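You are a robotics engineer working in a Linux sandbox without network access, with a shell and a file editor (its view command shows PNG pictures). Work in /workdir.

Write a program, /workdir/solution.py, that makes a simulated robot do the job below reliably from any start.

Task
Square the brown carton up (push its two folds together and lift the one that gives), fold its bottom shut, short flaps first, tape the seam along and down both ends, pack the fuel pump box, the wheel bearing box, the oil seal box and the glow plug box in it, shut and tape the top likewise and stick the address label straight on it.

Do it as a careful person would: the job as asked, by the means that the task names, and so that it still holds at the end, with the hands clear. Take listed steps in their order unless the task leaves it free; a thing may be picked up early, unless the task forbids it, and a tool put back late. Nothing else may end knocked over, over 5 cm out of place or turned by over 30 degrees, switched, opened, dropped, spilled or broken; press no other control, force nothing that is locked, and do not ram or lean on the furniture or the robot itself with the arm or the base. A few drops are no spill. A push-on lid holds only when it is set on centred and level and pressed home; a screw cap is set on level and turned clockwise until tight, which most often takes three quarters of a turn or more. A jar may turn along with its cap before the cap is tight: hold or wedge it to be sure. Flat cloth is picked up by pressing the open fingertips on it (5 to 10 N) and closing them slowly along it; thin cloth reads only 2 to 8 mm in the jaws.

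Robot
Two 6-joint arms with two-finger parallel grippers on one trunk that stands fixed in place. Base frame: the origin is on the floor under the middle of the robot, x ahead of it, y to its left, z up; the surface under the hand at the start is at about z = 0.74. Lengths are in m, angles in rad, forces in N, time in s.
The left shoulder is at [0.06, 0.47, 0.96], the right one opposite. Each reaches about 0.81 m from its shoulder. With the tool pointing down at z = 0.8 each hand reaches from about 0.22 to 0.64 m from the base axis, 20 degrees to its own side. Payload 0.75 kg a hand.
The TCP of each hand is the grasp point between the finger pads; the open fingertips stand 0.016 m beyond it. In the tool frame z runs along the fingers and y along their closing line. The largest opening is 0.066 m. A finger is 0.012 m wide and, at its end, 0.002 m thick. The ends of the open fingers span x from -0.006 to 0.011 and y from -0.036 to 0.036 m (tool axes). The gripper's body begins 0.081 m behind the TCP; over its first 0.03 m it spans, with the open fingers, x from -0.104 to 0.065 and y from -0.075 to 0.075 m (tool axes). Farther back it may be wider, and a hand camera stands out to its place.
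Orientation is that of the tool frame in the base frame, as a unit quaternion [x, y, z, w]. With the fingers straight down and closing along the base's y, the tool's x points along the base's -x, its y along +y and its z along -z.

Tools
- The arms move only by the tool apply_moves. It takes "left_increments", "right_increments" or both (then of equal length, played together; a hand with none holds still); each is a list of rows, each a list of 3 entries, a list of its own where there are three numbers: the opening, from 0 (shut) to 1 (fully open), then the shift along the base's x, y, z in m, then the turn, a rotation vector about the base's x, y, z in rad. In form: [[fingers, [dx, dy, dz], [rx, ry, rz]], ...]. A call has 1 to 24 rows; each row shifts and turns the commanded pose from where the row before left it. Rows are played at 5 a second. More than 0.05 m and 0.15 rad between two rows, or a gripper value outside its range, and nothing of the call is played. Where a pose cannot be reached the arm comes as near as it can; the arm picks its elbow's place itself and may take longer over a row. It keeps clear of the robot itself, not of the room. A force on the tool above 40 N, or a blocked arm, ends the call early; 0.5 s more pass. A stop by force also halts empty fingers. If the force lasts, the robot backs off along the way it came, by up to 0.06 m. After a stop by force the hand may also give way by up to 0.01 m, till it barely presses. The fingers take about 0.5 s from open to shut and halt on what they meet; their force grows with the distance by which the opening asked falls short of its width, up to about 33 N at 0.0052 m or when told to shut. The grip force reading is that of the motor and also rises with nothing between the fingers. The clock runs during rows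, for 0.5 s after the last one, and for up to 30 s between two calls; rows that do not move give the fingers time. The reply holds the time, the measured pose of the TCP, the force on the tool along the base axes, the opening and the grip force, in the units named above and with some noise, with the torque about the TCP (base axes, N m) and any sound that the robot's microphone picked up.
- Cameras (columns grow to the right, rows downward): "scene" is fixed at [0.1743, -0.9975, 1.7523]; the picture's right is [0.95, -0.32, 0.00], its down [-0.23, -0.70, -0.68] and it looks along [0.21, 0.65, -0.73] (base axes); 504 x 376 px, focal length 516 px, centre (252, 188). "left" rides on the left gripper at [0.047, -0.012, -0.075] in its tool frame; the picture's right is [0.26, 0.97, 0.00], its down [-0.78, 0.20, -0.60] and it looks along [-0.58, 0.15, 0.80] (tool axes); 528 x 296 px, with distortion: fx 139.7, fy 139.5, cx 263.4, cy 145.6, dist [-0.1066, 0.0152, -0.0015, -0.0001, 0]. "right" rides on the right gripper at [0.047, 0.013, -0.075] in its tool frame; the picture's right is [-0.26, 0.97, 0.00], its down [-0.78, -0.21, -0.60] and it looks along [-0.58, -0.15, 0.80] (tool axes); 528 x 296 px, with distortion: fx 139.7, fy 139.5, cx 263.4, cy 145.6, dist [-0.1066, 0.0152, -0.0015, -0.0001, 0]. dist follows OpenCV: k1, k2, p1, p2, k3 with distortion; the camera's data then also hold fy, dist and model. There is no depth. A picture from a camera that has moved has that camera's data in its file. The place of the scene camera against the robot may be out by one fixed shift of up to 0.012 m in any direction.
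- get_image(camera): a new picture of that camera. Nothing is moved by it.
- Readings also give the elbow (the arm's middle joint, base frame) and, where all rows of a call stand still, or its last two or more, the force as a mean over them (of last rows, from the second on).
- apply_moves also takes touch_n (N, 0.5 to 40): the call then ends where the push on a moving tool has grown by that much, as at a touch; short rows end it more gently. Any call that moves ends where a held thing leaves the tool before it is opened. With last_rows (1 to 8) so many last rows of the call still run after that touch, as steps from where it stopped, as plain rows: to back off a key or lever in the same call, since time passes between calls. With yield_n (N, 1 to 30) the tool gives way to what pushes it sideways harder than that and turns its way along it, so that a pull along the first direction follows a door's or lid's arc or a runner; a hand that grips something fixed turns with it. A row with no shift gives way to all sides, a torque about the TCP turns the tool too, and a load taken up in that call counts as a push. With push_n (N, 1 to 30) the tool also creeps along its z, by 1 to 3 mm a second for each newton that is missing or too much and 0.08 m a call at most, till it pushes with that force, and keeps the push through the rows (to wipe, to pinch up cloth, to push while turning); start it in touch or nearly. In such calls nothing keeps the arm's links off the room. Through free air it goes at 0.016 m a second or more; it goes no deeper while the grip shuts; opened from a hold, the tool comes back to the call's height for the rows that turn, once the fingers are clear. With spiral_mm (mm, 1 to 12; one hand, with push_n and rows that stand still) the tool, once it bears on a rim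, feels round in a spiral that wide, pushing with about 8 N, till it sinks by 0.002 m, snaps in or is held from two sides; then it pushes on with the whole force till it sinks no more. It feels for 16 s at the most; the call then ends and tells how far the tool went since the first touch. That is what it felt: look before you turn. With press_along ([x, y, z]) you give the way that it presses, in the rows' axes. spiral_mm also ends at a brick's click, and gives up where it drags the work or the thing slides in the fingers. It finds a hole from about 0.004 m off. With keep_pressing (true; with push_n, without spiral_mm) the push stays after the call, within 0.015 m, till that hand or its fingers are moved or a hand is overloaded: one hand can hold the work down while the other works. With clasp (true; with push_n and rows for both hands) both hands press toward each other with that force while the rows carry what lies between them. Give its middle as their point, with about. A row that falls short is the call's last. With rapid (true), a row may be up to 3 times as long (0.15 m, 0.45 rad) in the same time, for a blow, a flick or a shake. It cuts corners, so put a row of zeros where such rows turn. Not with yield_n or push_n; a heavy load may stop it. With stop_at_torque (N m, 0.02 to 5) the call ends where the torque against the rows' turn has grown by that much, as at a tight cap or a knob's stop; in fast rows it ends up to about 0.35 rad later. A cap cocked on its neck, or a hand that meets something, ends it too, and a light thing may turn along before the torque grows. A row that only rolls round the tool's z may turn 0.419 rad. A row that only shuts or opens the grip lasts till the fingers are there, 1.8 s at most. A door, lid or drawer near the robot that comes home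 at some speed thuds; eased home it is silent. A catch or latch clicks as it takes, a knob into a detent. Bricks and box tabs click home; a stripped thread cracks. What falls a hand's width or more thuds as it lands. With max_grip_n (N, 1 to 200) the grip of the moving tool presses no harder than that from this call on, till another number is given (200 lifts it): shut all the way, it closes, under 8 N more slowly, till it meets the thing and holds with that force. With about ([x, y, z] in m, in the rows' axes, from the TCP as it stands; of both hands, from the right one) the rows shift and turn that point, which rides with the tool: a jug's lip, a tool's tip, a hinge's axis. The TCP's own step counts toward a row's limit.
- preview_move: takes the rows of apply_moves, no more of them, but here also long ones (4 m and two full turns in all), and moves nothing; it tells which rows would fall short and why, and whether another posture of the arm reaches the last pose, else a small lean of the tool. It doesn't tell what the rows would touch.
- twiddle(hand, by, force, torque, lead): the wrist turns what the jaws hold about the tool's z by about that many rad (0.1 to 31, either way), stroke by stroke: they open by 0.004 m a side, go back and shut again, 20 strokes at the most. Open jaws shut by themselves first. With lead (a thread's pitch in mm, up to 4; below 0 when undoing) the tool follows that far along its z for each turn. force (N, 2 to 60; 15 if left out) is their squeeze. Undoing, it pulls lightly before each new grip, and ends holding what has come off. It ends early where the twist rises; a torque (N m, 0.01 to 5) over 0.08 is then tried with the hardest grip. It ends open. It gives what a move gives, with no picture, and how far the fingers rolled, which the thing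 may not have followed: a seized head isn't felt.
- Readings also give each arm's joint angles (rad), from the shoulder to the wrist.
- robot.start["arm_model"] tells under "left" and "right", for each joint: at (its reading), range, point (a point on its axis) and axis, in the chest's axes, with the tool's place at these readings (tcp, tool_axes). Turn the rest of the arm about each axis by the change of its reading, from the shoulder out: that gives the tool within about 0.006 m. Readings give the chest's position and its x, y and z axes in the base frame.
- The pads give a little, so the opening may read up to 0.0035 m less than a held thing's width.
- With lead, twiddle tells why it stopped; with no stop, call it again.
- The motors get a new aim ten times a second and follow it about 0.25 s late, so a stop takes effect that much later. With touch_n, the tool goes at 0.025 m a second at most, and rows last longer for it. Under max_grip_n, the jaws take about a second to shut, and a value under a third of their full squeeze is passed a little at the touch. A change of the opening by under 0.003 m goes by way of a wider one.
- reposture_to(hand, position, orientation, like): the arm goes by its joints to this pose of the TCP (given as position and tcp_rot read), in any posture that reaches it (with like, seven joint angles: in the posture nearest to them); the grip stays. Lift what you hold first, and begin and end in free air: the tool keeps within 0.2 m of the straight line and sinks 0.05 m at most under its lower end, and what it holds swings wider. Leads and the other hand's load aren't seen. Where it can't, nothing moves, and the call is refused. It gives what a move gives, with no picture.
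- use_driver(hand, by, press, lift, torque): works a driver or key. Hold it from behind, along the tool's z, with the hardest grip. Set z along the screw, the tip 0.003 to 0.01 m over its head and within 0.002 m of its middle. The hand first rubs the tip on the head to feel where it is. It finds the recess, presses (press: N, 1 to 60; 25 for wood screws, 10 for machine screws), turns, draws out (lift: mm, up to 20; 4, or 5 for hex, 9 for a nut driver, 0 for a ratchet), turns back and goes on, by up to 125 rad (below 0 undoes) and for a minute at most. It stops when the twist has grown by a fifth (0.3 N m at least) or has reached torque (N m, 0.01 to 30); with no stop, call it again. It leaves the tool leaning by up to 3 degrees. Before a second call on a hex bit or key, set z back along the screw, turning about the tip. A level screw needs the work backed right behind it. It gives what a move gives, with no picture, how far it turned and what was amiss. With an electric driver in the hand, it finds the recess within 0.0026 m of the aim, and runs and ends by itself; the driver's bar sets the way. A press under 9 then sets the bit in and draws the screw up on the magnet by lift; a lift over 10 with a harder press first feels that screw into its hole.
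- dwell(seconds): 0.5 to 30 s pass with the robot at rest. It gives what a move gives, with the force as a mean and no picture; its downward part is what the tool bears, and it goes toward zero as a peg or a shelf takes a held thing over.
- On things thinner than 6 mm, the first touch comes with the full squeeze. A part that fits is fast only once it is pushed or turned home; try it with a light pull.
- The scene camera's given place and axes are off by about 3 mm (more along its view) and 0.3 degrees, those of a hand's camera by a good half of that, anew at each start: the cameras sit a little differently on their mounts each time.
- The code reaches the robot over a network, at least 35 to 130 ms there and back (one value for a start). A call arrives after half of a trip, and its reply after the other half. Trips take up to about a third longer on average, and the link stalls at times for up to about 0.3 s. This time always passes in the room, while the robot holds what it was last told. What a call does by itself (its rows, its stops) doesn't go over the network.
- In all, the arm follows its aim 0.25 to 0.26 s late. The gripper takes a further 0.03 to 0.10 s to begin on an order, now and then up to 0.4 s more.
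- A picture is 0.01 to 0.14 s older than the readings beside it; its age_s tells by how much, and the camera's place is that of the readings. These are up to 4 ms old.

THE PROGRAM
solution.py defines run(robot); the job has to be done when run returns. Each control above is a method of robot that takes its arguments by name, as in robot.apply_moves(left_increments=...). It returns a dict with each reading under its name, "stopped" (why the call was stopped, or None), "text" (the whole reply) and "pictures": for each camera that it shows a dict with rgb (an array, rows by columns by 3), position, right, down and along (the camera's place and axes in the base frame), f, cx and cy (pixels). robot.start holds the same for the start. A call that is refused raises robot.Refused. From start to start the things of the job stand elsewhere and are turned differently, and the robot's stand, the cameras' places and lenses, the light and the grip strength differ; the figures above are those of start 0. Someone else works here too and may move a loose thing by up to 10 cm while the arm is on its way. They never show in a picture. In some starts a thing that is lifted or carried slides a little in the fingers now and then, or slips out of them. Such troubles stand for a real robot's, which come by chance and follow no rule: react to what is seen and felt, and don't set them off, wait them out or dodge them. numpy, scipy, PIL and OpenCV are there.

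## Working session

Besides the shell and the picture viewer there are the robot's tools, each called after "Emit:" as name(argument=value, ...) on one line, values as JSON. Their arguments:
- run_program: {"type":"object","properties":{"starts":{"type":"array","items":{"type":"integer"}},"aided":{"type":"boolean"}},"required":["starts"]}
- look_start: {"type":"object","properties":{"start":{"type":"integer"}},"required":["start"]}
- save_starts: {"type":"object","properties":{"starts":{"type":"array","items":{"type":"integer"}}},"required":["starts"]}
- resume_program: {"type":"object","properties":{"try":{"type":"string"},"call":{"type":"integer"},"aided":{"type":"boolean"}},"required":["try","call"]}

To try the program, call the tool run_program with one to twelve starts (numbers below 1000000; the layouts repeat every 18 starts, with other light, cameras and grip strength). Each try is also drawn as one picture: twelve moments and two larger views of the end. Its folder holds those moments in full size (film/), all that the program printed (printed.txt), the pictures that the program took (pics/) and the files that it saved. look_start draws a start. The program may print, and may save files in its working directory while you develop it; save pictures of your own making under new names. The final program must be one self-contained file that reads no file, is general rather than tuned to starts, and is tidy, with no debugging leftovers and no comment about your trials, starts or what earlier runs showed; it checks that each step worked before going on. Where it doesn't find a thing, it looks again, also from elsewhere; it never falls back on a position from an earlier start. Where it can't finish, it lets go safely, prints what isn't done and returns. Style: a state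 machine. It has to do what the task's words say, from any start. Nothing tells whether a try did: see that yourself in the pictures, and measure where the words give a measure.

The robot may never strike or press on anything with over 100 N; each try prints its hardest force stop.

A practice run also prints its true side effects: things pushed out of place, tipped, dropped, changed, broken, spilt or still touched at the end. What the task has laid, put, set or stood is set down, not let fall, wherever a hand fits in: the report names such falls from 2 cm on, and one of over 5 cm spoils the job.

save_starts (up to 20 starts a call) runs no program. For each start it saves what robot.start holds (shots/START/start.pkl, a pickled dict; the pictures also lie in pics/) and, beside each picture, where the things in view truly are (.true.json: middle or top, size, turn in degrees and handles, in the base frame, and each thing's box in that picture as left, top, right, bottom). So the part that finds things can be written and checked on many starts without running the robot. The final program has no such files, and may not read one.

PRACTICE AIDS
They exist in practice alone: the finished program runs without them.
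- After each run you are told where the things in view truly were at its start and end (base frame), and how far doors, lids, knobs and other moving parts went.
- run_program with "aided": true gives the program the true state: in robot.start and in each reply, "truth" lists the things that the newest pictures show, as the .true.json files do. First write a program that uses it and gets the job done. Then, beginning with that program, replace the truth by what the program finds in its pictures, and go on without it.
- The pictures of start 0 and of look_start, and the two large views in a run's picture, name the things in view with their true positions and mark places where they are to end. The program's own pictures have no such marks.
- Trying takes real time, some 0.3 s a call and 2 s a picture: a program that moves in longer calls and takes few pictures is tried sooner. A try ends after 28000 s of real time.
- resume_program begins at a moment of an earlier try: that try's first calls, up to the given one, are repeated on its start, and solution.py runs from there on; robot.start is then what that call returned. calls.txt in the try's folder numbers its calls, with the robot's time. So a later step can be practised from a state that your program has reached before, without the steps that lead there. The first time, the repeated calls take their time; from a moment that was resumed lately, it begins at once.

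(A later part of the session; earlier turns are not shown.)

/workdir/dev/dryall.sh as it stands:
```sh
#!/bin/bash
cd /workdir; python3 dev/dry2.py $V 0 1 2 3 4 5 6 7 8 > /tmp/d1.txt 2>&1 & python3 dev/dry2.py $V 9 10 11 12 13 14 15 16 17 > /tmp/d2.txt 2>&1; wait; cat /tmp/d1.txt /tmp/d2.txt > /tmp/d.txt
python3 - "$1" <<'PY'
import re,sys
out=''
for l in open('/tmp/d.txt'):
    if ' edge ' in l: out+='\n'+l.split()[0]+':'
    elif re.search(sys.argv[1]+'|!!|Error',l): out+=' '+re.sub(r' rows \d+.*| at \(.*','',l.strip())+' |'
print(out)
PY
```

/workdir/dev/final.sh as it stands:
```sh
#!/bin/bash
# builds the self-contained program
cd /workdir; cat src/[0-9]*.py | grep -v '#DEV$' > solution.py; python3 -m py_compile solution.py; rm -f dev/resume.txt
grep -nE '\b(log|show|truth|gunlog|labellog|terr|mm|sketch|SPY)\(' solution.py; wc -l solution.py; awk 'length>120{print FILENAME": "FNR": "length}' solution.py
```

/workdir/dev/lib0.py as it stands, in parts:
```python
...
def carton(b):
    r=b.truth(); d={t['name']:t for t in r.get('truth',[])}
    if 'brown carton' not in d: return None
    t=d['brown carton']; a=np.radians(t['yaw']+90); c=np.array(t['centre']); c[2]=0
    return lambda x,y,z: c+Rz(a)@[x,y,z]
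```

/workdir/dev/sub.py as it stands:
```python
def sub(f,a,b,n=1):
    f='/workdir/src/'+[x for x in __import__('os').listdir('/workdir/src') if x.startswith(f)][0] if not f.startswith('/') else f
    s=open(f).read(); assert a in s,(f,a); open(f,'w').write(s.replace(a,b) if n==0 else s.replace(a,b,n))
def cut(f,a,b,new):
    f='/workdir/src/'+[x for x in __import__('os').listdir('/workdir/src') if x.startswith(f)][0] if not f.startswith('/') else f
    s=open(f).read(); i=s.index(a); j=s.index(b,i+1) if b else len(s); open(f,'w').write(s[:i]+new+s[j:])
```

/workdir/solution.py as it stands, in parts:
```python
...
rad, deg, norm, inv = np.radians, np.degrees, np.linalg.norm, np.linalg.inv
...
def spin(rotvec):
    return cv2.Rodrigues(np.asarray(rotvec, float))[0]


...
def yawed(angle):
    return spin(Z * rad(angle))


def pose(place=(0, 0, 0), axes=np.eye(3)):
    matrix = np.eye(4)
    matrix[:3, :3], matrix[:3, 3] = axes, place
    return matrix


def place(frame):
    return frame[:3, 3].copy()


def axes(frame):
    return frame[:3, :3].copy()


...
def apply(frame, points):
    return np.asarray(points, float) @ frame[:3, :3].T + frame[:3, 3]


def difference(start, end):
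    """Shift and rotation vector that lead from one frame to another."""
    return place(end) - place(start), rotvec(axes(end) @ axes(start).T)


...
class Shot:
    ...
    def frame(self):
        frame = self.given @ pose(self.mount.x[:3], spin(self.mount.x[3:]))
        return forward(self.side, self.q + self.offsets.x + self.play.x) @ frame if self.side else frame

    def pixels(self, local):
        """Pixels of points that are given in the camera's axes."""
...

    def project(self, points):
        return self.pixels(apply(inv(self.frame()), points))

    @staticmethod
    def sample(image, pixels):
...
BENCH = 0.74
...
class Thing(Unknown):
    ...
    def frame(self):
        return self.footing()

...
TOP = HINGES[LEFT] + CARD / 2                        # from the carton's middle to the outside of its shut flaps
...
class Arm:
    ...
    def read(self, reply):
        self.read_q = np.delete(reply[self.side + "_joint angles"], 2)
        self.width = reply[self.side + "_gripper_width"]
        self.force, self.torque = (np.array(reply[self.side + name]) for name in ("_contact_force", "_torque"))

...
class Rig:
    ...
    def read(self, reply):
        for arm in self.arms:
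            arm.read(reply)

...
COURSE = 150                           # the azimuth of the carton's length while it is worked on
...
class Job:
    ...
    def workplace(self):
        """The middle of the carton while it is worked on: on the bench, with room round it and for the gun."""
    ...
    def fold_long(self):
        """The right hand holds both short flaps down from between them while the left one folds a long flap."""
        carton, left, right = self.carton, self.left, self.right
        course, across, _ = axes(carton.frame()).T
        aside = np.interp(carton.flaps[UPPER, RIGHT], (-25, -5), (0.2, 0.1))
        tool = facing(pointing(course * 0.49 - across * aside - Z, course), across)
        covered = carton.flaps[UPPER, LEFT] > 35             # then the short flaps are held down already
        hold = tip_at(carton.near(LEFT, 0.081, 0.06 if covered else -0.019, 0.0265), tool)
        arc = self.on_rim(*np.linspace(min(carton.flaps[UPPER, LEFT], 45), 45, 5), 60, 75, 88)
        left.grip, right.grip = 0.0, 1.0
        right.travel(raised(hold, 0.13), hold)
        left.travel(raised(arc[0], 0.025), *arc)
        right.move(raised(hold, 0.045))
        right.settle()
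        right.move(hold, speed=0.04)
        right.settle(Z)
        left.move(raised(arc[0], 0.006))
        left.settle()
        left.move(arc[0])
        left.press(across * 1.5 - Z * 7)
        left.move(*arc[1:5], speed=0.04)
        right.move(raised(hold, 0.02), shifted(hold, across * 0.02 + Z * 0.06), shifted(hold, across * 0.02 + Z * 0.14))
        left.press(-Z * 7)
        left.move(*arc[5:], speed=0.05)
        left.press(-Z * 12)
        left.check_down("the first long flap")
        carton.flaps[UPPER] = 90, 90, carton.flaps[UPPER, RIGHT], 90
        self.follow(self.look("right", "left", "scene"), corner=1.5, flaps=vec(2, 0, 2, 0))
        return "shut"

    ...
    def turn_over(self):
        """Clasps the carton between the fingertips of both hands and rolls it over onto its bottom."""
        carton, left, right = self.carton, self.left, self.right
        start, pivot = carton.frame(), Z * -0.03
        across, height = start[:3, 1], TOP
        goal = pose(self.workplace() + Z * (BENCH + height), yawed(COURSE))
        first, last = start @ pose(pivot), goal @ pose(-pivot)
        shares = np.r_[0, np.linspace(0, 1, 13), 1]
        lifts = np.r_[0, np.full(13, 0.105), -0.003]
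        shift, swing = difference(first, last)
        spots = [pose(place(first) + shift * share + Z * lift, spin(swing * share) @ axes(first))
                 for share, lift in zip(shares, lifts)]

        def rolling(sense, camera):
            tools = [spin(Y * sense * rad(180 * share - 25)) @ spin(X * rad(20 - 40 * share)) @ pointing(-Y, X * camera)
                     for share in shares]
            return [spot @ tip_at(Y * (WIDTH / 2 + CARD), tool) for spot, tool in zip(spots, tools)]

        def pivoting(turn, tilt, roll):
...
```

```bash
cd /workdir; python3 - <<'E'
exec(open('/workdir/dev/sub.py').read())
sub('30','''    def project(self, points):
        return self.pixels(apply(inv(self.frame()), points))

''','')
sub('64','''        course, across, _ = axes(carton.frame()).T
        bends =''','''        course = carton.frame()[:3, 0]
        bends =''')
sub('64','''        across, height = start[:3, 1], TOP
        goal = pose(self.workplace() + Z * (BENCH + height), yawed(COURSE))
        first, last = start @ pose(pivot), goal @ pose(-pivot)
''','''        across, goal = start[:3, 1], pose(self.workplace() + Z * (BENCH + TOP), yawed(COURSE))
        before, after = start @ pose(pivot), goal @ pose(-pivot)
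''')
sub('64','''difference(first, last)
        spots = [pose(place(first) + shift * share + Z * lift, spin(swing * share) @ axes(first))''','''difference(before, after)
        spots = [pose(place(before) + shift * share + Z * lift, spin(swing * share) @ axes(before))''')
E
dev/dryall.sh '!!' | tr '\n' ' '; grep -c hops /tmp/d.txt; dev/final.sh; cp solution.py keep/sol_105.py; rm -rf keep/src_105; cp -r src keep/src_105
```

```text
 0: 1: 2: 3: 4: 5: 6: 7: 8: 9: 10: 11: 12: 13: 14: 15: 16: 17: 18
2440 solution.py
```

Emit:
run_program(starts=[100,101,102,103,104,105,106,107,108,109,110,111], aided=false)

```text
start 100: the program ran to its end; ended at 1193 s after 851 calls; force stops 0; side effects: none; picture: runs/105_start100/film.png
truly, at the start (base frame, m): fuel pump box middle [0.47, 0.12, 0.76], turned 12.0 degrees; brown carton inside top [0.49, -0.197, 0.818], turned -83.0 degrees; wheel bearing box middle [0.358, -0.015, 0.752], turned -20.0 degrees; oil seal box middle [0.456, 0.023, 0.756], turned 52.0 degrees; glow plug box middle [0.332, 0.099, 0.754], turned 115.0 degrees; address label middle [0.583, 0.069, 0.815], turned -75.0 degrees; brown carton left bottom flap middle [0.446, -0.167, 0.748], turned to 0.0 degrees (shut 90.0, open 0.0); brown carton front bottom flap middle [0.446, -0.202, 0.742], turned to 0.0 degrees (shut 90.0, open 0.0); brown carton back bottom flap middle [0.465, -0.351, 0.751], turned to 0.0 degrees (shut 90.0, open 0.0); brown carton left wall middle [0.53, -0.157, 0.748], turned to 2.0 degrees (shut 90.0, open 0.0); brown carton right bottom flap middle [0.473, -0.386, 0.744], turned to -0.0 degrees (shut 90.0, open 0.0); brown carton back wall middle [0.553, -0.34, 0.751], turned to 178.0 degrees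 (shut 90.0, open 0.0); brown carton right wall middle [0.558, -0.375, 0.744], turned to 2.0 degrees (shut 90.0, open 0.0); brown carton left top flap middle [0.614, -0.146, 0.748], turned to 0.0 degrees (shut 90.0, open 0.0); brown carton back top flap middle [0.641, -0.329, 0.751], turned to 0.0 degrees (shut 90.0, open 0.0); label feeder middle [0.608, 0.076, 0.777], turned -75.0 degrees
truly, at the end (base frame, m): brown carton middle [0.42, -0.152, 0.792], turned -30.0 degrees; address label middle [0.4, -0.199, 0.845], turned -122.0 degrees; brown carton right top flap middle [0.447, -0.258, 0.839], turned to 89.7 degrees (shut 90.0, open 0.0); brown carton back top flap middle [0.367, -0.254, 0.843], turned to 90.0 degrees (shut 90.0, open 0.0); brown carton front top flap middle [0.401, -0.185, 0.843], turned to 90.0 degrees (shut 90.0, open 0.0); brown carton right wall middle [0.48, -0.276, 0.792], turned to 87.5 degrees (shut 90.0, open 0.0); brown carton back wall middle [0.348, -0.287, 0.792], turned to 92.5 degrees (shut 90.0, open 0.0); brown carton left top flap middle [0.321, -0.181, 0.839], turned to 89.7 degrees (shut 90.0, open 0.0); red tape gun middle [0.514, -0.571, 0.769], turned 2.0 degrees; label feeder middle [0.608, 0.076, 0.777], turned -75.0 degrees; leaflet middle [0.8, -0.373, 0.873], turned -86.0 degrees
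truly, parts that move: brown carton left bottom flap turns from 90 (shut) to 0 (open) degrees: 0 at the start, 0 to 116.4 on the way, 89.7 at the end; brown carton front bottom flap turns from 90 (shut) to 0 (open) degrees: 0 at the start, -4.3 to 90.4 on the way, 90 at the end; brown carton back bottom flap turns from 90 (shut) to 0 (open) degrees: 0 at the start, -16.5 to 90.3 on the way, 90 at the end; brown carton left wall turns from 90 (shut) to 0 (open) degrees: 2 at the start, 2 to 135 on the way, 87.5 at the end; brown carton right bottom flap turns from 90 (shut) to 0 (open) degrees: -0 at the start, -0 to 113.1 on the way, 89.7 at the end; brown carton back wall turns from 90 (shut) to 0 (open) degrees: 178 at the start, 45 to 178 on the way, 92.5 at the end; brown carton right wall turns from 90 (shut) to 0 (open) degrees: 2 at the start, 2 to 135 on the way, 87.5 at the end; brown carton left top flap turns from 90 (shut) to 0 (open) degrees: 0 at the start, -1.1 to 110.7 on the way, 89.7 at the end

start 101: the program ran to its end; ended at 1368 s after 936 calls; force stops 0; side effects: none; picture: runs/105_start101/film.png
truly, at the start (base frame, m): fuel pump box middle [0.316, 0.161, 0.76], turned -22.0 degrees; brown carton inside top [0.38, -0.127, 0.818], turned -90.0 degrees; wheel bearing box middle [0.316, 0.049, 0.752], turned 42.0 degrees; oil seal box middle [0.459, 0.092, 0.756], turned 54.0 degrees; glow plug box middle [0.412, 0.264, 0.754], turned -177.0 degrees; address label middle [0.56, 0.133, 0.815], turned -90.0 degrees; brown carton front bottom flap middle [0.336, -0.127, 0.742], turned to 0.0 degrees (shut 90.0, open 0.0); brown carton left bottom flap middle [0.34, -0.092, 0.748], turned to 0.0 degrees (shut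 90.0, open 0.0); brown carton back bottom flap middle [0.336, -0.277, 0.751], turned to 0.0 degrees (shut 90.0, open 0.0); brown carton left wall middle [0.425, -0.092, 0.748], turned to 2.0 degrees (shut 90.0, open 0.0); brown carton back wall middle [0.425, -0.277, 0.751], turned to 178.0 degrees (shut 90.0, open 0.0); label feeder middle [0.586, 0.133, 0.777], turned -90.0 degrees; brown carton left top flap middle [0.51, -0.092, 0.748], turned to 0.0 degrees (shut 90.0, open 0.0); brown carton front top flap middle [0.514, -0.127, 0.742], turned to 0.0 degrees (shut 90.0, open 0.0); brown carton back top flap middle [0.514, -0.277, 0.751], turned to 0.0 degrees (shut 90.0, open 0.0)
truly, at the end (base frame, m): brown carton middle [0.428, -0.134, 0.792], turned -29.0 degrees; address label middle [0.405, -0.185, 0.845], turned -120.0 degrees; red tape gun middle [0.48, -0.542, 0.769], turned 11.0 degrees; label feeder middle [0.586, 0.133, 0.777], turned -90.0 degrees; folded blue t-shirt middle [0.459, -0.897, 0.769], turned -89.0 degrees; folded blue t-shirt middle [0.476, -0.892, 0.749], turned -91.0 degrees; brown carton back wall middle [0.359, -0.272, 0.792], turned to 92.4 degrees (shut 90.0, open 0.0); brown carton back top flap middle [0.377, -0.238, 0.843], turned to 90.0 degrees (shut 90.0, open 0.0)
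truly, parts that move: brown carton front bottom flap turns from 90 (shut) to 0 (open) degrees: 0 at the start, -5.1 to 90.3 on the way, 90 at the end; brown carton left bottom flap turns from 90 (shut) to 0 (open) degrees: 0 at the start, 0 to 117.3 on the way, 89.7 at the end; brown carton back bottom flap turns from 90 (shut) to 0 (open) degrees: 0 at the start, -23.5 to 90.3 on the way, 90 at the end; brown carton left wall turns from 90 (shut) to 0 (open) degrees: 2 at the start, 2 to 135 on the way, 87.6 at the end; brown carton back wall turns from 90 (shut) to 0 (open) degrees: 178 at the start, 45 to 178 on the way, 92.4 at the end; brown carton left top flap turns from 90 (shut) to 0 (open) degrees: 0 at the start, -0.5 to 110.7 on the way, 89.8 at the end; brown carton front top flap turns from 90 (shut) to 0 (open) degrees: 0 at the start, -32.6 to 90.4 on the way, 90.1 at the end; brown carton back top flap turns from 90 (shut) to 0 (open) degrees: 0 at the start, -44.2 to 90.3 on the way, 90 at the end
pack: a move was cut short (stopped in row 24 (left hand): the held thing left the tool; the commanded pose is now the measured one)

start 102: the program ran to its end; ended at 1352 s after 926 calls; force stops 0; side effects: none; picture: runs/105_start102/film.png
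truly, at the start (base frame, m): fuel pump box middle [0.407, 0.208, 0.76], turned -153.0 degrees; brown carton inside top [0.334, -0.163, 0.818], turned -112.0 degrees; wheel bearing box middle [0.298, 0.024, 0.752], turned -158.0 degrees; oil seal box middle [0.388, 0.034, 0.756], turned -123.0 degrees; glow plug box middle [0.301, 0.192, 0.754], turned 70.0 degrees; address label middle [0.56, 0.119, 0.815], turned -70.0 degrees; brown carton left wall middle [0.388, -0.147, 0.748], turned to 2.0 degrees (shut 90.0, open 0.0); brown carton back wall middle [0.319, -0.319, 0.751], turned to 178.0 degrees (shut 90.0, open 0.0); brown carton front bottom flap middle [0.293, -0.146, 0.742], turned to 0.0 degrees (shut 90.0, open 0.0); brown carton left bottom flap middle [0.309, -0.115, 0.748], turned to 0.0 degrees (shut 90.0, open 0.0); brown carton back bottom flap middle [0.237, -0.286, 0.751], turned to 0.0 degrees (shut 90.0, open 0.0); brown carton left top flap middle [0.467, -0.178, 0.748], turned to 0.0 degrees (shut 90.0, open 0.0); brown carton back top flap middle [0.402, -0.352, 0.751], turned to 0.0 degrees (shut 90.0, open 0.0); leaflet middle [0.674, -0.202, 0.873], turned -105.0 degrees; red tape gun middle [0.445, -0.521, 0.769], turned -1.0 degrees; label feeder middle [0.585, 0.128, 0.777], turned -70.0 degrees
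truly, at the end (base frame, m): brown carton middle [0.391, -0.119, 0.792], turned -29.0 degrees; address label middle [0.372, -0.17, 0.845], turned -119.0 degrees; red tape gun middle [0.459, -0.518, 0.769], turned 4.0 degrees; label feeder middle [0.585, 0.128, 0.777], turned -70.0 degrees; folded blue t-shirt middle [0.409, -0.897, 0.769], turned -89.0 degrees; folded blue t-shirt middle [0.426, -0.892, 0.749], turned -91.0 degrees; brown carton back wall middle [0.323, -0.257, 0.792], turned to 92.6 degrees (shut 90.0, open 0.0); brown carton back top flap middle [0.342, -0.224, 0.843], turned to 90.0 degrees (shut 90.0, open 0.0)
truly, parts that move: brown carton left wall turns from 90 (shut) to 0 (open) degrees: 2 at the start, 2 to 135 on the way, 87.4 at the end; brown carton back wall turns from 90 (shut) to 0 (open) degrees: 178 at the start, 45 to 178 on the way, 92.6 at the end; brown carton front bottom flap turns from 90 (shut) to 0 (open) degrees: 0 at the start, -5 to 90.4 on the way, 90 at the end; brown carton left bottom flap turns from 90 (shut) to 0 (open) degrees: 0 at the start, 0 to 112.8 on the way, 89.7 at the end; brown carton back bottom flap turns from 90 (shut) to 0 (open) degrees: 0 at the start, -35.4 to 90.3 on the way, 90 at the end; brown carton left top flap turns from 90 (shut) to 0 (open) degrees: 0 at the start, -1.2 to 110.7 on the way, 89.7 at the end; brown carton back top flap turns from 90 (shut) to 0 (open) degrees: 0 at the start, -46.4 to 90.3 on the way, 90 at the end; brown carton front top flap turns from 90 (shut) to 0 (open) degrees: 0 at the start, -35 to 90.4 on the way, 90 at the end
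pack: a move was cut short (stopped in row 4 (right hand): the held thing left the tool; the commanded pose is now the measured one)

start 103: the program ran to its end; ended at 2120 s after 1425 calls; force stops 0; side effects: none; picture: runs/105_start103/film.png
truly, at the start (base frame, m): fuel pump box middle [0.505, 0.169, 0.76], turned -177.0 degrees; brown carton inside top [0.43, -0.127, 0.818], turned -90.0 degrees; wheel bearing box middle [0.499, 0.244, 0.752], turned -80.0 degrees; oil seal box middle [0.547, 0.025, 0.756], turned 79.0 degrees; glow plug box middle [0.346, 0.204, 0.754], turned 92.0 degrees; address label middle [0.61, 0.133, 0.815], turned -90.0 degrees; brown carton left bottom flap middle [0.39, -0.092, 0.748], turned to 0.0 degrees (shut 90.0, open 0.0); brown carton front bottom flap middle [0.386, -0.127, 0.742], turned to 0.0 degrees (shut 90.0, open 0.0); brown carton back bottom flap middle [0.386, -0.277, 0.751], turned to 0.0 degrees (shut 90.0, open 0.0); brown carton left wall middle [0.475, -0.092, 0.748], turned to 2.0 degrees (shut 90.0, open 0.0); brown carton right bottom flap middle [0.39, -0.312, 0.744], turned to -0.0 degrees (shut 90.0, open 0.0); brown carton back wall middle [0.475, -0.277, 0.751], turned to 178.0 degrees (shut 90.0, open 0.0); label feeder middle [0.636, 0.133, 0.777], turned -90.0 degrees; brown carton right wall middle [0.475, -0.312, 0.744], turned to 2.0 degrees (shut 90.0, open 0.0); brown carton left top flap middle [0.56, -0.092, 0.748], turned to 0.0 degrees (shut 90.0, open 0.0); brown carton front top flap middle [0.564, -0.127, 0.742], turned to 0.0 degrees (shut 90.0, open 0.0)
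truly, at the end (base frame, m): brown carton middle [0.446, -0.113, 0.792], turned -37.0 degrees; address label middle [0.61, 0.133, 0.815], turned -90.0 degrees; brown carton back top flap middle [0.376, -0.215, 0.866], turned to 52.9 degrees (shut 90.0, open 0.0); brown carton right top flap middle [0.46, -0.222, 0.84], turned to 88.7 degrees (shut 90.0, open 0.0); brown carton front top flap middle [0.428, -0.138, 0.866], turned to 53.0 degrees (shut 90.0, open 0.0); brown carton right wall middle [0.491, -0.244, 0.792], turned to 87.7 degrees (shut 90.0, open 0.0); brown carton back wall middle [0.358, -0.239, 0.792], turned to 92.3 degrees (shut 90.0, open 0.0); brown carton left top flap middle [0.344, -0.131, 0.84], turned to 88.7 degrees (shut 90.0, open 0.0); brown carton front bottom flap middle [0.423, -0.144, 0.742], turned to 90.0 degrees (shut 90.0, open 0.0); label feeder middle [0.636, 0.133, 0.777], turned -90.0 degrees; brown carton left wall middle [0.313, -0.109, 0.792], turned to 87.7 degrees (shut 90.0, open 0.0); brown carton left bottom flap middle [0.344, -0.131, 0.745], turned to 89.7 degrees (shut 90.0, open 0.0); red tape gun middle [0.659, -0.552, 0.769], turned 75.0 degrees
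truly, parts that move: brown carton left bottom flap turns from 90 (shut) to 0 (open) degrees: 0 at the start, 0 to 115.1 on the way, 89.7 at the end; brown carton front bottom flap turns from 90 (shut) to 0 (open) degrees: 0 at the start, -5.4 to 90.4 on the way, 90 at the end; brown carton back bottom flap turns from 90 (shut) to 0 (open) degrees: 0 at the start, -24.7 to 90.3 on the way, 90 at the end; brown carton left wall turns from 90 (shut) to 0 (open) degrees: 2 at the start, 2 to 135 on the way, 87.7 at the end; brown carton right bottom flap turns from 90 (shut) to 0 (open) degrees: -0 at the start, -0 to 112.5 on the way, 89.7 at the end; brown carton back wall turns from 90 (shut) to 0 (open) degrees: 178 at the start, 45 to 178 on the way, 92.3 at the end; brown carton right wall turns from 90 (shut) to 0 (open) degrees: 2 at the start, 2 to 135 on the way, 87.7 at the end; brown carton left top flap turns from 90 (shut) to 0 (open) degrees: 0 at the start, -1.1 to 110.7 on the way, 88.7 at the end
pack: a move was cut short (stopped in row 4 (right hand): the held thing left the tool; the commanded pose is now the measured one)
pack: a move was cut short (stopped in row 4 (right hand): the held thing left the tool; the commanded pose is now the measured one)
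pack: a move was cut short (stopped in row 4 (right hand): the held thing left the tool; the commanded pose is now the measured one)
take_gun: a move was cut short (stopped in row 8 (right hand): the held thing left the tool; the commanded pose is now the measured one)
take_gun: a move was cut short (stopped in row 9 (right hand): the held thing left the tool; the commanded pose is now the measured one)
tape: a move was cut short (stopped in row 16 (right hand): the held thing left the tool; the commanded pose is now the measured one)
fetch_gun: the right arm does not reach [ 0.65 -0.61  0.87]
fetch_gun: the right arm does not reach [ 0.65 -0.61  0.87]
fetch_gun: the right arm does not reach [ 0.65 -0.61  0.87]
fetch_gun: the right arm does not reach [ 0.65 -0.61  0.87]
Not done: put the tape gun back
take_gun: the right arm does not reach [ 0.65 -0.61  0.87]
Not done: put the tape gun back
take_gun: the right arm does not reach [ 0.65 -0.61  0.87]
Not done: put the tape gun back
Not done: fold and tape its top, stick the label straight on it

start 104: the program ran to its end; ended at 1457 s after 1025 calls; force stops 0; side effects: none; picture: runs/105_start104/film.png
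truly, at the start (base frame, m): fuel pump box middle [0.413, 0.239, 0.76], turned -115.0 degrees; brown carton inside top [0.306, -0.124, 0.818], turned -74.0 degrees; wheel bearing box middle [0.344, 0.094, 0.752], turned -66.0 degrees; oil seal box middle [0.446, 0.082, 0.756], turned 154.0 degrees; glow plug box middle [0.298, 0.206, 0.754], turned 70.0 degrees; address label middle [0.553, 0.129, 0.815], turned -65.0 degrees; brown carton left bottom flap middle [0.258, -0.101, 0.748], turned to 0.0 degrees (shut 90.0, open 0.0); brown carton left wall middle [0.34, -0.078, 0.748], turned to 2.0 degrees (shut 90.0, open 0.0); brown carton front bottom flap middle [0.263, -0.136, 0.742], turned to 0.0 degrees (shut 90.0, open 0.0); brown carton back wall middle [0.39, -0.256, 0.751], turned to 178.0 degrees (shut 90.0, open 0.0); brown carton back bottom flap middle [0.304, -0.28, 0.751], turned to 0.0 degrees (shut 90.0, open 0.0); brown carton left top flap middle [0.421, -0.055, 0.748], turned to 0.0 degrees (shut 90.0, open 0.0); brown carton front top flap middle [0.435, -0.088, 0.742], turned to 0.0 degrees (shut 90.0, open 0.0); brown carton right bottom flap middle [0.317, -0.313, 0.744], turned to -0.0 degrees (shut 90.0, open 0.0); brown carton right wall middle [0.399, -0.29, 0.744], turned to 2.0 degrees (shut 90.0, open 0.0); brown carton back top flap middle [0.475, -0.232, 0.751], turned to 0.0 degrees (shut 90.0, open 0.0)
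truly, at the end (base frame, m): brown carton middle [0.423, -0.134, 0.792], turned -27.0 degrees; address label middle [0.405, -0.184, 0.845], turned -117.0 degrees; red tape gun middle [0.461, -0.478, 0.769], turned 11.0 degrees; label feeder middle [0.576, 0.14, 0.777], turned -65.0 degrees; folded blue t-shirt middle [0.459, -0.847, 0.769], turned -89.0 degrees; folded blue t-shirt middle [0.476, -0.842, 0.749], turned -91.0 degrees; brown carton back wall middle [0.358, -0.273, 0.792], turned to 92.5 degrees (shut 90.0, open 0.0); brown carton back top flap middle [0.375, -0.239, 0.843], turned to 90.1 degrees (shut 90.0, open 0.0)
truly, parts that move: brown carton left bottom flap turns from 90 (shut) to 0 (open) degrees: 0 at the start, 0 to 114.7 on the way, 89.7 at the end; brown carton left wall turns from 90 (shut) to 0 (open) degrees: 2 at the start, 2 to 135 on the way, 87.5 at the end; brown carton front bottom flap turns from 90 (shut) to 0 (open) degrees: 0 at the start, -5.6 to 90.4 on the way, 90 at the end; brown carton back wall turns from 90 (shut) to 0 (open) degrees: 178 at the start, 45 to 178 on the way, 92.5 at the end; brown carton back bottom flap turns from 90 (shut) to 0 (open) degrees: 0 at the start, -24.4 to 90.3 on the way, 90 at the end; brown carton left top flap turns from 90 (shut) to 0 (open) degrees: 0 at the start, -0.8 to 110.6 on the way, 89.9 at the end; brown carton front top flap turns from 90 (shut) to 0 (open) degrees: 0 at the start, -32 to 90.4 on the way, 90.2 at the end; brown carton right bottom flap turns from 90 (shut) to 0 (open) degrees: -0 at the start, -0 to 112.7 on the way, 89.7 at the end
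pack: a move was cut short (stopped in row 4 (left hand): the held thing left the tool; the commanded pose is now the measured one)
take_gun: a move was cut short (stopped in row 10 (right hand): the held thing left the tool; the commanded pose is now the measured one)

start 105: the program ran to its end; ended at 1330 s after 941 calls; force stops 0; side effects: none; picture: runs/105_start105/film.png
truly, at the start (base frame, m): fuel pump box middle [0.398, 0.248, 0.76], turned 63.0 degrees; brown carton inside top [0.349, -0.108, 0.818], turned -85.0 degrees; wheel bearing box middle [0.355, 0.085, 0.752], turned 81.0 degrees; oil seal box middle [0.44, 0.074, 0.756], turned -26.0 degrees; glow plug box middle [0.308, 0.261, 0.754], turned 99.0 degrees; address label middle [0.584, 0.118, 0.815], turned -98.0 degrees; brown carton left bottom flap middle [0.306, -0.076, 0.748], turned to 0.0 degrees (shut 90.0, open 0.0); brown carton front bottom flap middle [0.305, -0.112, 0.742], turned to 0.0 degrees (shut 90.0, open 0.0); brown carton left wall middle [0.391, -0.069, 0.748], turned to 2.0 degrees (shut 90.0, open 0.0); brown carton left top flap middle [0.475, -0.063, 0.748], turned to 0.0 degrees (shut 90.0, open 0.0); brown carton back bottom flap middle [0.317, -0.261, 0.751], turned to 0.0 degrees (shut 90.0, open 0.0); brown carton front top flap middle [0.482, -0.097, 0.742], turned to 0.0 degrees (shut 90.0, open 0.0); brown carton back wall middle [0.406, -0.254, 0.751], turned to 178.0 degrees (shut 90.0, open 0.0); brown carton right bottom flap middle [0.324, -0.296, 0.744], turned to -0.0 degrees (shut 90.0, open 0.0); brown carton right wall middle [0.409, -0.289, 0.744], turned to 2.0 degrees (shut 90.0, open 0.0); brown carton back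 top flap middle [0.494, -0.247, 0.751], turned to 0.0 degrees (shut 90.0, open 0.0)
truly, at the end (base frame, m): brown carton middle [0.408, -0.128, 0.792], turned -28.0 degrees; address label middle [0.389, -0.174, 0.845], turned -118.0 degrees; brown carton right top flap middle [0.439, -0.233, 0.839], turned to 89.8 degrees (shut 90.0, open 0.0); brown carton back top flap middle [0.359, -0.232, 0.843], turned to 90.1 degrees (shut 90.0, open 0.0); brown carton right wall middle [0.473, -0.25, 0.792], turned to 87.5 degrees (shut 90.0, open 0.0); brown carton front top flap middle [0.39, -0.161, 0.843], turned to 90.1 degrees (shut 90.0, open 0.0); brown carton back wall middle [0.341, -0.266, 0.792], turned to 92.5 degrees (shut 90.0, open 0.0); brown carton left top flap middle [0.31, -0.161, 0.839], turned to 89.8 degrees (shut 90.0, open 0.0); red tape gun middle [0.516, -0.514, 0.769], turned 9.0 degrees; brown carton left wall middle [0.276, -0.144, 0.792], turned to 87.5 degrees (shut 90.0, open 0.0); label feeder middle [0.61, 0.114, 0.777], turned -98.0 degrees; leaflet middle [0.742, -0.192, 0.873], turned -79.0 degrees
truly, parts that move: brown carton left bottom flap turns from 90 (shut) to 0 (open) degrees: 0 at the start, 0 to 118.3 on the way, 89.7 at the end; brown carton front bottom flap turns from 90 (shut) to 0 (open) degrees: 0 at the start, -4.7 to 90.4 on the way, 90 at the end; brown carton left wall turns from 90 (shut) to 0 (open) degrees: 2 at the start, 2 to 135 on the way, 87.5 at the end; brown carton left top flap turns from 90 (shut) to 0 (open) degrees: 0 at the start, -1.1 to 110.6 on the way, 89.8 at the end; brown carton back bottom flap turns from 90 (shut) to 0 (open) degrees: 0 at the start, -23.9 to 90.3 on the way, 90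 at the end; brown carton front top flap turns from 90 (shut) to 0 (open) degrees: 0 at the start, -34.9 to 90.4 on the way, 90.1 at the end; brown carton back wall turns from 90 (shut) to 0 (open) degrees: 178 at the start, 45 to 178 on the way, 92.5 at the end; brown carton right bottom flap turns from 90 (shut) to 0 (open) degrees: -0 at the start, -0 to 111.8 on the way, 89.7 at the end

start 106: the program ran to its end; ended at 1246 s after 839 calls; force stops 0; side effects: none; picture: runs/105_start106/film.png
truly, at the start (base frame, m): fuel pump box middle [0.494, 0.179, 0.76], turned -130.0 degrees; brown carton inside top [0.43, -0.077, 0.818], turned -90.0 degrees; wheel bearing box middle [0.329, 0.095, 0.752], turned 90.0 degrees; oil seal box middle [0.417, 0.077, 0.756], turned -160.0 degrees; glow plug box middle [0.358, 0.207, 0.754], turned -109.0 degrees; address label middle [0.61, 0.183, 0.815], turned -90.0 degrees; brown carton back bottom flap middle [0.386, -0.227, 0.751], turned to 0.0 degrees (shut 90.0, open 0.0); brown carton front bottom flap middle [0.386, -0.077, 0.742], turned to 0.0 degrees (shut 90.0, open 0.0); brown carton left bottom flap middle [0.39, -0.042, 0.748], turned to 0.0 degrees (shut 90.0, open 0.0); brown carton back wall middle [0.475, -0.227, 0.751], turned to 178.0 degrees (shut 90.0, open 0.0); brown carton left wall middle [0.475, -0.042, 0.748], turned to 2.0 degrees (shut 90.0, open 0.0); brown carton right wall middle [0.475, -0.262, 0.744], turned to 2.0 degrees (shut 90.0, open 0.0); label feeder middle [0.636, 0.183, 0.777], turned -90.0 degrees; brown carton back top flap middle [0.564, -0.227, 0.751], turned to 0.0 degrees (shut 90.0, open 0.0); brown carton front top flap middle [0.564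, -0.077, 0.742], turned to 0.0 degrees (shut 90.0, open 0.0); brown carton left top flap middle [0.56, -0.042, 0.748], turned to 0.0 degrees (shut 90.0, open 0.0)
truly, at the end (base frame, m): brown carton middle [0.441, -0.133, 0.792], turned -30.0 degrees; address label middle [0.423, -0.18, 0.845], turned -121.0 degrees; label feeder middle [0.636, 0.183, 0.777], turned -90.0 degrees; red tape gun middle [0.525, -0.487, 0.769], turned 11.0 degrees; folded blue t-shirt middle [0.509, -0.847, 0.769], turned -89.0 degrees; folded blue t-shirt middle [0.526, -0.842, 0.749], turned -91.0 degrees; brown carton back wall middle [0.37, -0.269, 0.792], turned to 92.5 degrees (shut 90.0, open 0.0); brown carton back top flap middle [0.389, -0.236, 0.843], turned to 90.0 degrees (shut 90.0, open 0.0)
truly, parts that move: brown carton back bottom flap turns from 90 (shut) to 0 (open) degrees: 0 at the start, -28.1 to 90.3 on the way, 90 at the end; brown carton front bottom flap turns from 90 (shut) to 0 (open) degrees: 0 at the start, -6.5 to 90.4 on the way, 90 at the end; brown carton left bottom flap turns from 90 (shut) to 0 (open) degrees: 0 at the start, 0 to 121.6 on the way, 89.7 at the end; brown carton back wall turns from 90 (shut) to 0 (open) degrees: 178 at the start, 45 to 178 on the way, 92.5 at the end; brown carton left wall turns from 90 (shut) to 0 (open) degrees: 2 at the start, 2 to 135 on the way, 87.5 at the end; brown carton right wall turns from 90 (shut) to 0 (open) degrees: 2 at the start, 2 to 135 on the way, 87.5 at the end; brown carton back top flap turns from 90 (shut) to 0 (open) degrees: 0 at the start, -46.7 to 90.3 on the way, 90 at the end; brown carton front top flap turns from 90 (shut) to 0 (open) degrees: 0 at the start, -35.6 to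 90.4 on the way, 90.1 at the end

start 107: the program ran to its end; ended at 1242 s after 854 calls; force stops 0; side effects: none; picture: runs/105_start107/film.png
truly, at the start (base frame, m): fuel pump box middle [0.538, 0.199, 0.76], turned 98.0 degrees; brown carton inside top [0.376, -0.154, 0.818], turned -59.0 degrees; wheel bearing box middle [0.326, 0.071, 0.752], turned -90.0 degrees; oil seal box middle [0.414, 0.127, 0.756], turned 150.0 degrees; glow plug box middle [0.313, 0.199, 0.754], turned 93.0 degrees; address label middle [0.587, 0.053, 0.815], turned -79.0 degrees; brown carton left bottom flap middle [0.323, -0.145, 0.748], turned to 0.0 degrees (shut 90.0, open 0.0); brown carton front bottom flap middle [0.338, -0.177, 0.742], turned to 0.0 degrees (shut 90.0, open 0.0); brown carton left wall middle [0.396, -0.101, 0.748], turned to 2.0 degrees (shut 90.0, open 0.0); brown carton left top flap middle [0.468, -0.057, 0.748], turned to 0.0 degrees (shut 90.0, open 0.0); brown carton front top flap middle [0.49, -0.085, 0.742], turned to 0.0 degrees (shut 90.0, open 0.0); brown carton back bottom flap middle [0.416, -0.305, 0.751], turned to 0.0 degrees (shut 90.0, open 0.0); brown carton back wall middle [0.492, -0.259, 0.751], turned to 178.0 degrees (shut 90.0, open 0.0); brown carton right bottom flap middle [0.438, -0.333, 0.744], turned to -0.0 degrees (shut 90.0, open 0.0); brown carton back top flap middle [0.568, -0.213, 0.751], turned to 0.0 degrees (shut 90.0, open 0.0); label feeder middle [0.612, 0.058, 0.777], turned -79.0 degrees
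truly, at the end (base frame, m): brown carton middle [0.416, -0.135, 0.792], turned -29.0 degrees; address label middle [0.395, -0.179, 0.845], turned -119.0 degrees; brown carton right top flap middle [0.445, -0.241, 0.839], turned to 89.9 degrees (shut 90.0, open 0.0); brown carton back top flap middle [0.365, -0.239, 0.843], turned to 90.1 degrees (shut 90.0, open 0.0); brown carton right wall middle [0.479, -0.259, 0.792], turned to 87.5 degrees (shut 90.0, open 0.0); brown carton front top flap middle [0.398, -0.169, 0.843], turned to 90.2 degrees (shut 90.0, open 0.0); brown carton back wall middle [0.347, -0.272, 0.792], turned to 92.5 degrees (shut 90.0, open 0.0); brown carton left top flap middle [0.318, -0.166, 0.839], turned to 89.9 degrees (shut 90.0, open 0.0); red tape gun middle [0.575, -0.514, 0.769], turned 3.0 degrees; brown carton front bottom flap middle [0.398, -0.169, 0.742], turned to 90.0 degrees (shut 90.0, open 0.0); brown carton left wall middle [0.284, -0.149, 0.792], turned to 87.5 degrees (shut 90.0, open 0.0); label feeder middle [0.612, 0.058, 0.777], turned -79.0 degrees
truly, parts that move: brown carton left bottom flap turns from 90 (shut) to 0 (open) degrees: 0 at the start, 0 to 122.2 on the way, 89.7 at the end; brown carton front bottom flap turns from 90 (shut) to 0 (open) degrees: 0 at the start, -6.6 to 90.3 on the way, 90 at the end; brown carton left wall turns from 90 (shut) to 0 (open) degrees: 2 at the start, 2 to 135 on the way, 87.5 at the end; brown carton left top flap turns from 90 (shut) to 0 (open) degrees: 0 at the start, -1 to 110.1 on the way, 89.9 at the end; brown carton front top flap turns from 90 (shut) to 0 (open) degrees: 0 at the start, -34.3 to 90.4 on the way, 90.2 at the end; brown carton back bottom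 flap turns from 90 (shut) to 0 (open) degrees: 0 at the start, -22 to 90.3 on the way, 90 at the end; brown carton back wall turns from 90 (shut) to 0 (open) degrees: 178 at the start, 45 to 178 on the way, 92.5 at the end; brown carton right bottom flap turns from 90 (shut) to 0 (open) degrees: -0 at the start, -0.1 to 109.3 on the way, 89.7 at the end

start 108: the program ran to its end; ended at 1272 s after 865 calls; force stops 0; side effects: none; picture: runs/105_start108/film.png
truly, at the start (base frame, m): fuel pump box middle [0.496, 0.192, 0.76], turned 41.0 degrees; brown carton inside top [0.406, -0.223, 0.818], turned -90.0 degrees; wheel bearing box middle [0.351, 0.012, 0.752], turned -42.0 degrees; oil seal box middle [0.542, -0.032, 0.756], turned -82.0 degrees; glow plug box middle [0.384, 0.192, 0.754], turned -143.0 degrees; address label middle [0.61, 0.083, 0.815], turned -90.0 degrees; brown carton back wall middle [0.451, -0.373, 0.751], turned to 178.0 degrees (shut 90.0, open 0.0); brown carton back bottom flap middle [0.362, -0.373, 0.751], turned to 0.0 degrees (shut 90.0, open 0.0); brown carton back top flap middle [0.539, -0.373, 0.751], turned to 0.0 degrees (shut 90.0, open 0.0); brown carton front bottom flap middle [0.362, -0.223, 0.742], turned to 0.0 degrees (shut 90.0, open 0.0); brown carton left wall middle [0.451, -0.188, 0.748], turned to 2.0 degrees (shut 90.0, open 0.0); brown carton front top flap middle [0.54, -0.223, 0.742], turned to 0.0 degrees (shut 90.0, open 0.0); brown carton left bottom flap middle [0.366, -0.188, 0.748], turned to 0.0 degrees (shut 90.0, open 0.0); brown carton left top flap middle [0.536, -0.188, 0.748], turned to 0.0 degrees (shut 90.0, open 0.0); red tape gun middle [0.514, -0.593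, 0.769], turned 10.0 degrees
truly, at the end (base frame, m): brown carton middle [0.437, -0.134, 0.792], turned -26.0 degrees; address label middle [0.422, -0.183, 0.845], turned -118.0 degrees; red tape gun middle [0.525, -0.59, 0.769], turned 9.0 degrees; brown carton back wall middle [0.375, -0.275, 0.792], turned to 92.5 degrees (shut 90.0, open 0.0); label feeder middle [0.637, 0.082, 0.777], turned -90.0 degrees; brown carton back top flap middle [0.391, -0.241, 0.843], turned to 90.1 degrees (shut 90.0, open 0.0)
truly, parts that move: brown carton back wall turns from 90 (shut) to 0 (open) degrees: 178 at the start, 45 to 178 on the way, 92.5 at the end; brown carton back bottom flap turns from 90 (shut) to 0 (open) degrees: 0 at the start, -25.1 to 90.3 on the way, 90 at the end; brown carton back top flap turns from 90 (shut) to 0 (open) degrees: 0 at the start, -45.1 to 90.3 on the way, 90.1 at the end; brown carton front bottom flap turns from 90 (shut) to 0 (open) degrees: 0 at the start, -5.1 to 90.4 on the way, 90 at the end; brown carton left wall turns from 90 (shut) to 0 (open) degrees: 2 at the start, 2 to 135 on the way, 87.5 at the end; brown carton front top flap turns from 90 (shut) to 0 (open) degrees: 0 at the start, -34.3 to 90.4 on the way, 90.2 at the end; brown carton left bottom flap turns from 90 (shut) to 0 (open) degrees: 0 at the start, 0 to 116.4 on the way, 89.7 at the end; brown carton left top flap turns from 90 (shut) to 0 (open) degrees: 0 at the start, -0.9 to 110.6 on the way, 89.9 at the end

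start 109: the program ran to its end; ended at 1245 s after 865 calls; force stops 0; side effects: none; picture: runs/105_start109/film.png
truly, at the start (base frame, m): brown carton middle [0.425, -0.127, 0.742], turned -90.0 degrees; fuel pump box middle [0.378, 0.225, 0.76], turned -78.0 degrees; brown carton inside top [0.38, -0.127, 0.818], turned -90.0 degrees; wheel bearing box middle [0.574, 0.017, 0.752], turned 171.0 degrees; oil seal box middle [0.428, 0.103, 0.756], turned -112.0 degrees; glow plug box middle [0.301, 0.192, 0.754], turned -104.0 degrees; address label middle [0.56, 0.133, 0.815], turned -90.0 degrees; brown carton back bottom flap middle [0.336, -0.277, 0.751], turned to 0.0 degrees (shut 90.0, open 0.0); brown carton back wall middle [0.425, -0.277, 0.751], turned to 178.0 degrees (shut 90.0, open 0.0); brown carton front bottom flap middle [0.336, -0.127, 0.742], turned to 0.0 degrees (shut 90.0, open 0.0); brown carton left bottom flap middle [0.34, -0.092, 0.748], turned to 0.0 degrees (shut 90.0, open 0.0); brown carton right bottom flap middle [0.34, -0.312, 0.744], turned to -0.0 degrees (shut 90.0, open 0.0); brown carton left wall middle [0.425, -0.092, 0.748], turned to 2.0 degrees (shut 90.0, open 0.0); brown carton right wall middle [0.425, -0.312, 0.744], turned to 2.0 degrees (shut 90.0, open 0.0); brown carton back top flap middle [0.514, -0.277, 0.751], turned to 0.0 degrees (shut 90.0, open 0.0); label feeder middle [0.586, 0.133, 0.777], turned -90.0 degrees
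truly, at the end (base frame, m): brown carton middle [0.419, -0.131, 0.792], turned -29.0 degrees; address label middle [0.404, -0.175, 0.845], turned -118.0 degrees; brown carton right top flap middle [0.448, -0.236, 0.839], turned to 89.7 degrees (shut 90.0, open 0.0); brown carton back top flap middle [0.369, -0.235, 0.843], turned to 90.0 degrees (shut 90.0, open 0.0); brown carton right wall middle [0.483, -0.254, 0.792], turned to 87.5 degrees (shut 90.0, open 0.0); brown carton front top flap middle [0.401, -0.164, 0.843], turned to 90.0 degrees (shut 90.0, open 0.0); brown carton back wall middle [0.35, -0.268, 0.792], turned to 92.5 degrees (shut 90.0, open 0.0); brown carton left top flap middle [0.321, -0.162, 0.839], turned to 89.7 degrees (shut 90.0, open 0.0); red tape gun middle [0.471, -0.544, 0.769], turned 10.0 degrees; label feeder middle [0.586, 0.133, 0.777], turned -90.0 degrees; brown carton left wall middle [0.287, -0.145, 0.792], turned to 87.5 degrees (shut 90.0, open 0.0)
truly, parts that move: brown carton back bottom flap turns from 90 (shut) to 0 (open) degrees: 0 at the start, -22.3 to 90.3 on the way, 90 at the end; brown carton back wall turns from 90 (shut) to 0 (open) degrees: 178 at the start, 45 to 178 on the way, 92.5 at the end; brown carton front bottom flap turns from 90 (shut) to 0 (open) degrees: 0 at the start, -5.4 to 90.3 on the way, 90 at the end; brown carton left bottom flap turns from 90 (shut) to 0 (open) degrees: 0 at the start, 0 to 118 on the way, 89.7 at the end; brown carton right bottom flap turns from 90 (shut) to 0 (open) degrees: -0 at the start, -0 to 110.3 on the way, 89.7 at the end; brown carton left wall turns from 90 (shut) to 0 (open) degrees: 2 at the start, 2 to 135 on the way, 87.5 at the end; brown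 carton right wall turns from 90 (shut) to 0 (open) degrees: 2 at the start, 2 to 135 on the way, 87.5 at the end; brown carton back top flap turns from 90 (shut) to 0 (open) degrees: 0 at the start, -45.5 to 90.3 on the way, 90 at the end

start 110: the program ran to its end; ended at 1355 s after 955 calls; force stops 0; side effects: none; picture: runs/105_start110/film.png
truly, at the start (base frame, m): fuel pump box middle [0.52, 0.108, 0.76], turned 25.0 degrees; brown carton inside top [0.426, -0.188, 0.818], turned -94.0 degrees; wheel bearing box middle [0.366, 0.074, 0.752], turned -168.0 degrees; oil seal box middle [0.514, -0.001, 0.756], turned -82.0 degrees; glow plug box middle [0.387, 0.147, 0.754], turned -177.0 degrees; address label middle [0.636, 0.106, 0.815], turned -72.0 degrees; brown carton back bottom flap middle [0.372, -0.335, 0.751], turned to 0.0 degrees (shut 90.0, open 0.0); brown carton back wall middle [0.461, -0.341, 0.751], turned to 178.0 degrees (shut 90.0, open 0.0); brown carton front bottom flap middle [0.382, -0.185, 0.742], turned to 0.0 degrees (shut 90.0, open 0.0); brown carton left bottom flap middle [0.388, -0.15, 0.748], turned to 0.0 degrees (shut 90.0, open 0.0); brown carton back top flap middle [0.549, -0.347, 0.751], turned to 0.0 degrees (shut 90.0, open 0.0); brown carton left wall middle [0.473, -0.156, 0.748], turned to 2.0 degrees (shut 90.0, open 0.0); brown carton left top flap middle [0.558, -0.162, 0.748], turned to 0.0 degrees (shut 90.0, open 0.0); label feeder middle [0.66, 0.114, 0.777], turned -72.0 degrees; red tape gun middle [0.536, -0.594, 0.769], turned 9.0 degrees
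truly, at the end (base frame, m): brown carton middle [0.433, -0.13, 0.792], turned -27.0 degrees; address label middle [0.415, -0.179, 0.845], turned -119.0 degrees; brown carton back top flap middle [0.386, -0.235, 0.843], turned to 90.0 degrees (shut 90.0, open 0.0); brown carton front top flap middle [0.416, -0.164, 0.843], turned to 90.0 degrees (shut 90.0, open 0.0); brown carton left top flap middle [0.336, -0.164, 0.839], turned to 89.7 degrees (shut 90.0, open 0.0); brown carton back wall middle [0.369, -0.269, 0.792], turned to 92.5 degrees (shut 90.0, open 0.0); brown carton left wall middle [0.301, -0.149, 0.792], turned to 87.5 degrees (shut 90.0, open 0.0)
truly, parts that move: brown carton back bottom flap turns from 90 (shut) to 0 (open) degrees: 0 at the start, -26.2 to 90.3 on the way, 90 at the end; brown carton back wall turns from 90 (shut) to 0 (open) degrees: 178 at the start, 45 to 178 on the way, 92.5 at the end; brown carton front bottom flap turns from 90 (shut) to 0 (open) degrees: 0 at the start, -6.3 to 90.4 on the way, 90 at the end; brown carton left bottom flap turns from 90 (shut) to 0 (open) degrees: 0 at the start, 0 to 114.6 on the way, 89.7 at the end; brown carton back top flap turns from 90 (shut) to 0 (open) degrees: 0 at the start, -46 to 90.3 on the way, 90 at the end; brown carton left wall turns from 90 (shut) to 0 (open) degrees: 2 at the start, 2 to 135 on the way, 87.5 at the end; brown carton left top flap turns from 90 (shut) to 0 (open) degrees: 0 at the start, -1.2 to 110.7 on the way, 89.7 at the end; brown carton front top flap turns from 90 (shut) to 0 (open) degrees: 0 at the start, -34.1 to 90.4 on the way, 90 at the end
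pack: a move was cut short (stopped in row 4 (right hand): the held thing left the tool; the commanded pose is now the measured one)

start 111: the program ran to its end; ended at 1248 s after 876 calls; force stops 0; side effects: none; picture: runs/105_start111/film.png
truly, at the start (base frame, m): brown carton middle [0.497, -0.151, 0.742], turned -119.0 degrees; fuel pump box middle [0.51, 0.195, 0.76], turned -82.0 degrees; brown carton inside top [0.458, -0.129, 0.818], turned -119.0 degrees; wheel bearing box middle [0.407, 0.069, 0.752], turned -130.0 degrees; oil seal box middle [0.516, 0.065, 0.756], turned -12.0 degrees; glow plug box middle [0.351, 0.204, 0.754], turned 145.0 degrees; address label middle [0.633, 0.177, 0.815], turned -110.0 degrees; brown carton back bottom flap middle [0.347, -0.24, 0.751], turned to 0.0 degrees (shut 90.0, open 0.0); brown carton front bottom flap middle [0.419, -0.108, 0.742], turned to 0.0 degrees (shut 90.0, open 0.0); brown carton left bottom flap middle [0.439, -0.079, 0.748], turned to 0.0 degrees (shut 90.0, open 0.0); brown carton back wall middle [0.425, -0.282, 0.751], turned to 178.0 degrees (shut 90.0, open 0.0); brown carton left wall middle [0.514, -0.12, 0.748], turned to 2.0 degrees (shut 90.0, open 0.0); brown carton back top flap middle [0.503, -0.325, 0.751], turned to 0.0 degrees (shut 90.0, open 0.0); brown carton front top flap middle [0.575, -0.193, 0.742], turned to 0.0 degrees (shut 90.0, open 0.0); brown carton left top flap middle [0.588, -0.161, 0.748], turned to 0.0 degrees (shut 90.0, open 0.0)
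truly, at the end (base frame, m): brown carton middle [0.434, -0.125, 0.792], turned -29.0 degrees; address label middle [0.413, -0.173, 0.845], turned -119.0 degrees; brown carton back top flap middle [0.384, -0.229, 0.843], turned to 90.0 degrees (shut 90.0, open 0.0); brown carton left top flap middle [0.336, -0.157, 0.839], turned to 89.8 degrees (shut 90.0, open 0.0); brown carton front top flap middle [0.416, -0.158, 0.843], turned to 90.1 degrees (shut 90.0, open 0.0); brown carton back wall middle [0.366, -0.263, 0.792], turned to 92.5 degrees (shut 90.0, open 0.0); brown carton left wall middle [0.302, -0.14, 0.792], turned to 87.5 degrees (shut 90.0, open 0.0); red tape gun middle [0.54, -0.481, 0.769], turned 11.0 degrees
truly, parts that move: brown carton back bottom flap turns from 90 (shut) to 0 (open) degrees: 0 at the start, -23.5 to 90.3 on the way, 90 at the end; brown carton front bottom flap turns from 90 (shut) to 0 (open) degrees: 0 at the start, -5.5 to 90.4 on the way, 90 at the end; brown carton left bottom flap turns from 90 (shut) to 0 (open) degrees: 0 at the start, 0 to 117 on the way, 89.7 at the end; brown carton back wall turns from 90 (shut) to 0 (open) degrees: 178 at the start, 45 to 178 on the way, 92.5 at the end; brown carton left wall turns from 90 (shut) to 0 (open) degrees: 2 at the start, 2 to 135 on the way, 87.5 at the end; brown carton back top flap turns from 90 (shut) to 0 (open) degrees: 0 at the start, -45.8 to 90.3 on the way, 90 at the end; brown carton front top flap turns from 90 (shut) to 0 (open) degrees: 0 at the start, -34.7 to 90.4 on the way, 90.1 at the end; brown carton left top flap turns from 90 (shut) to 0 (open) degrees: 0 at the start, -0.9 to 110.7 on the way, 89.8 at the end
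```

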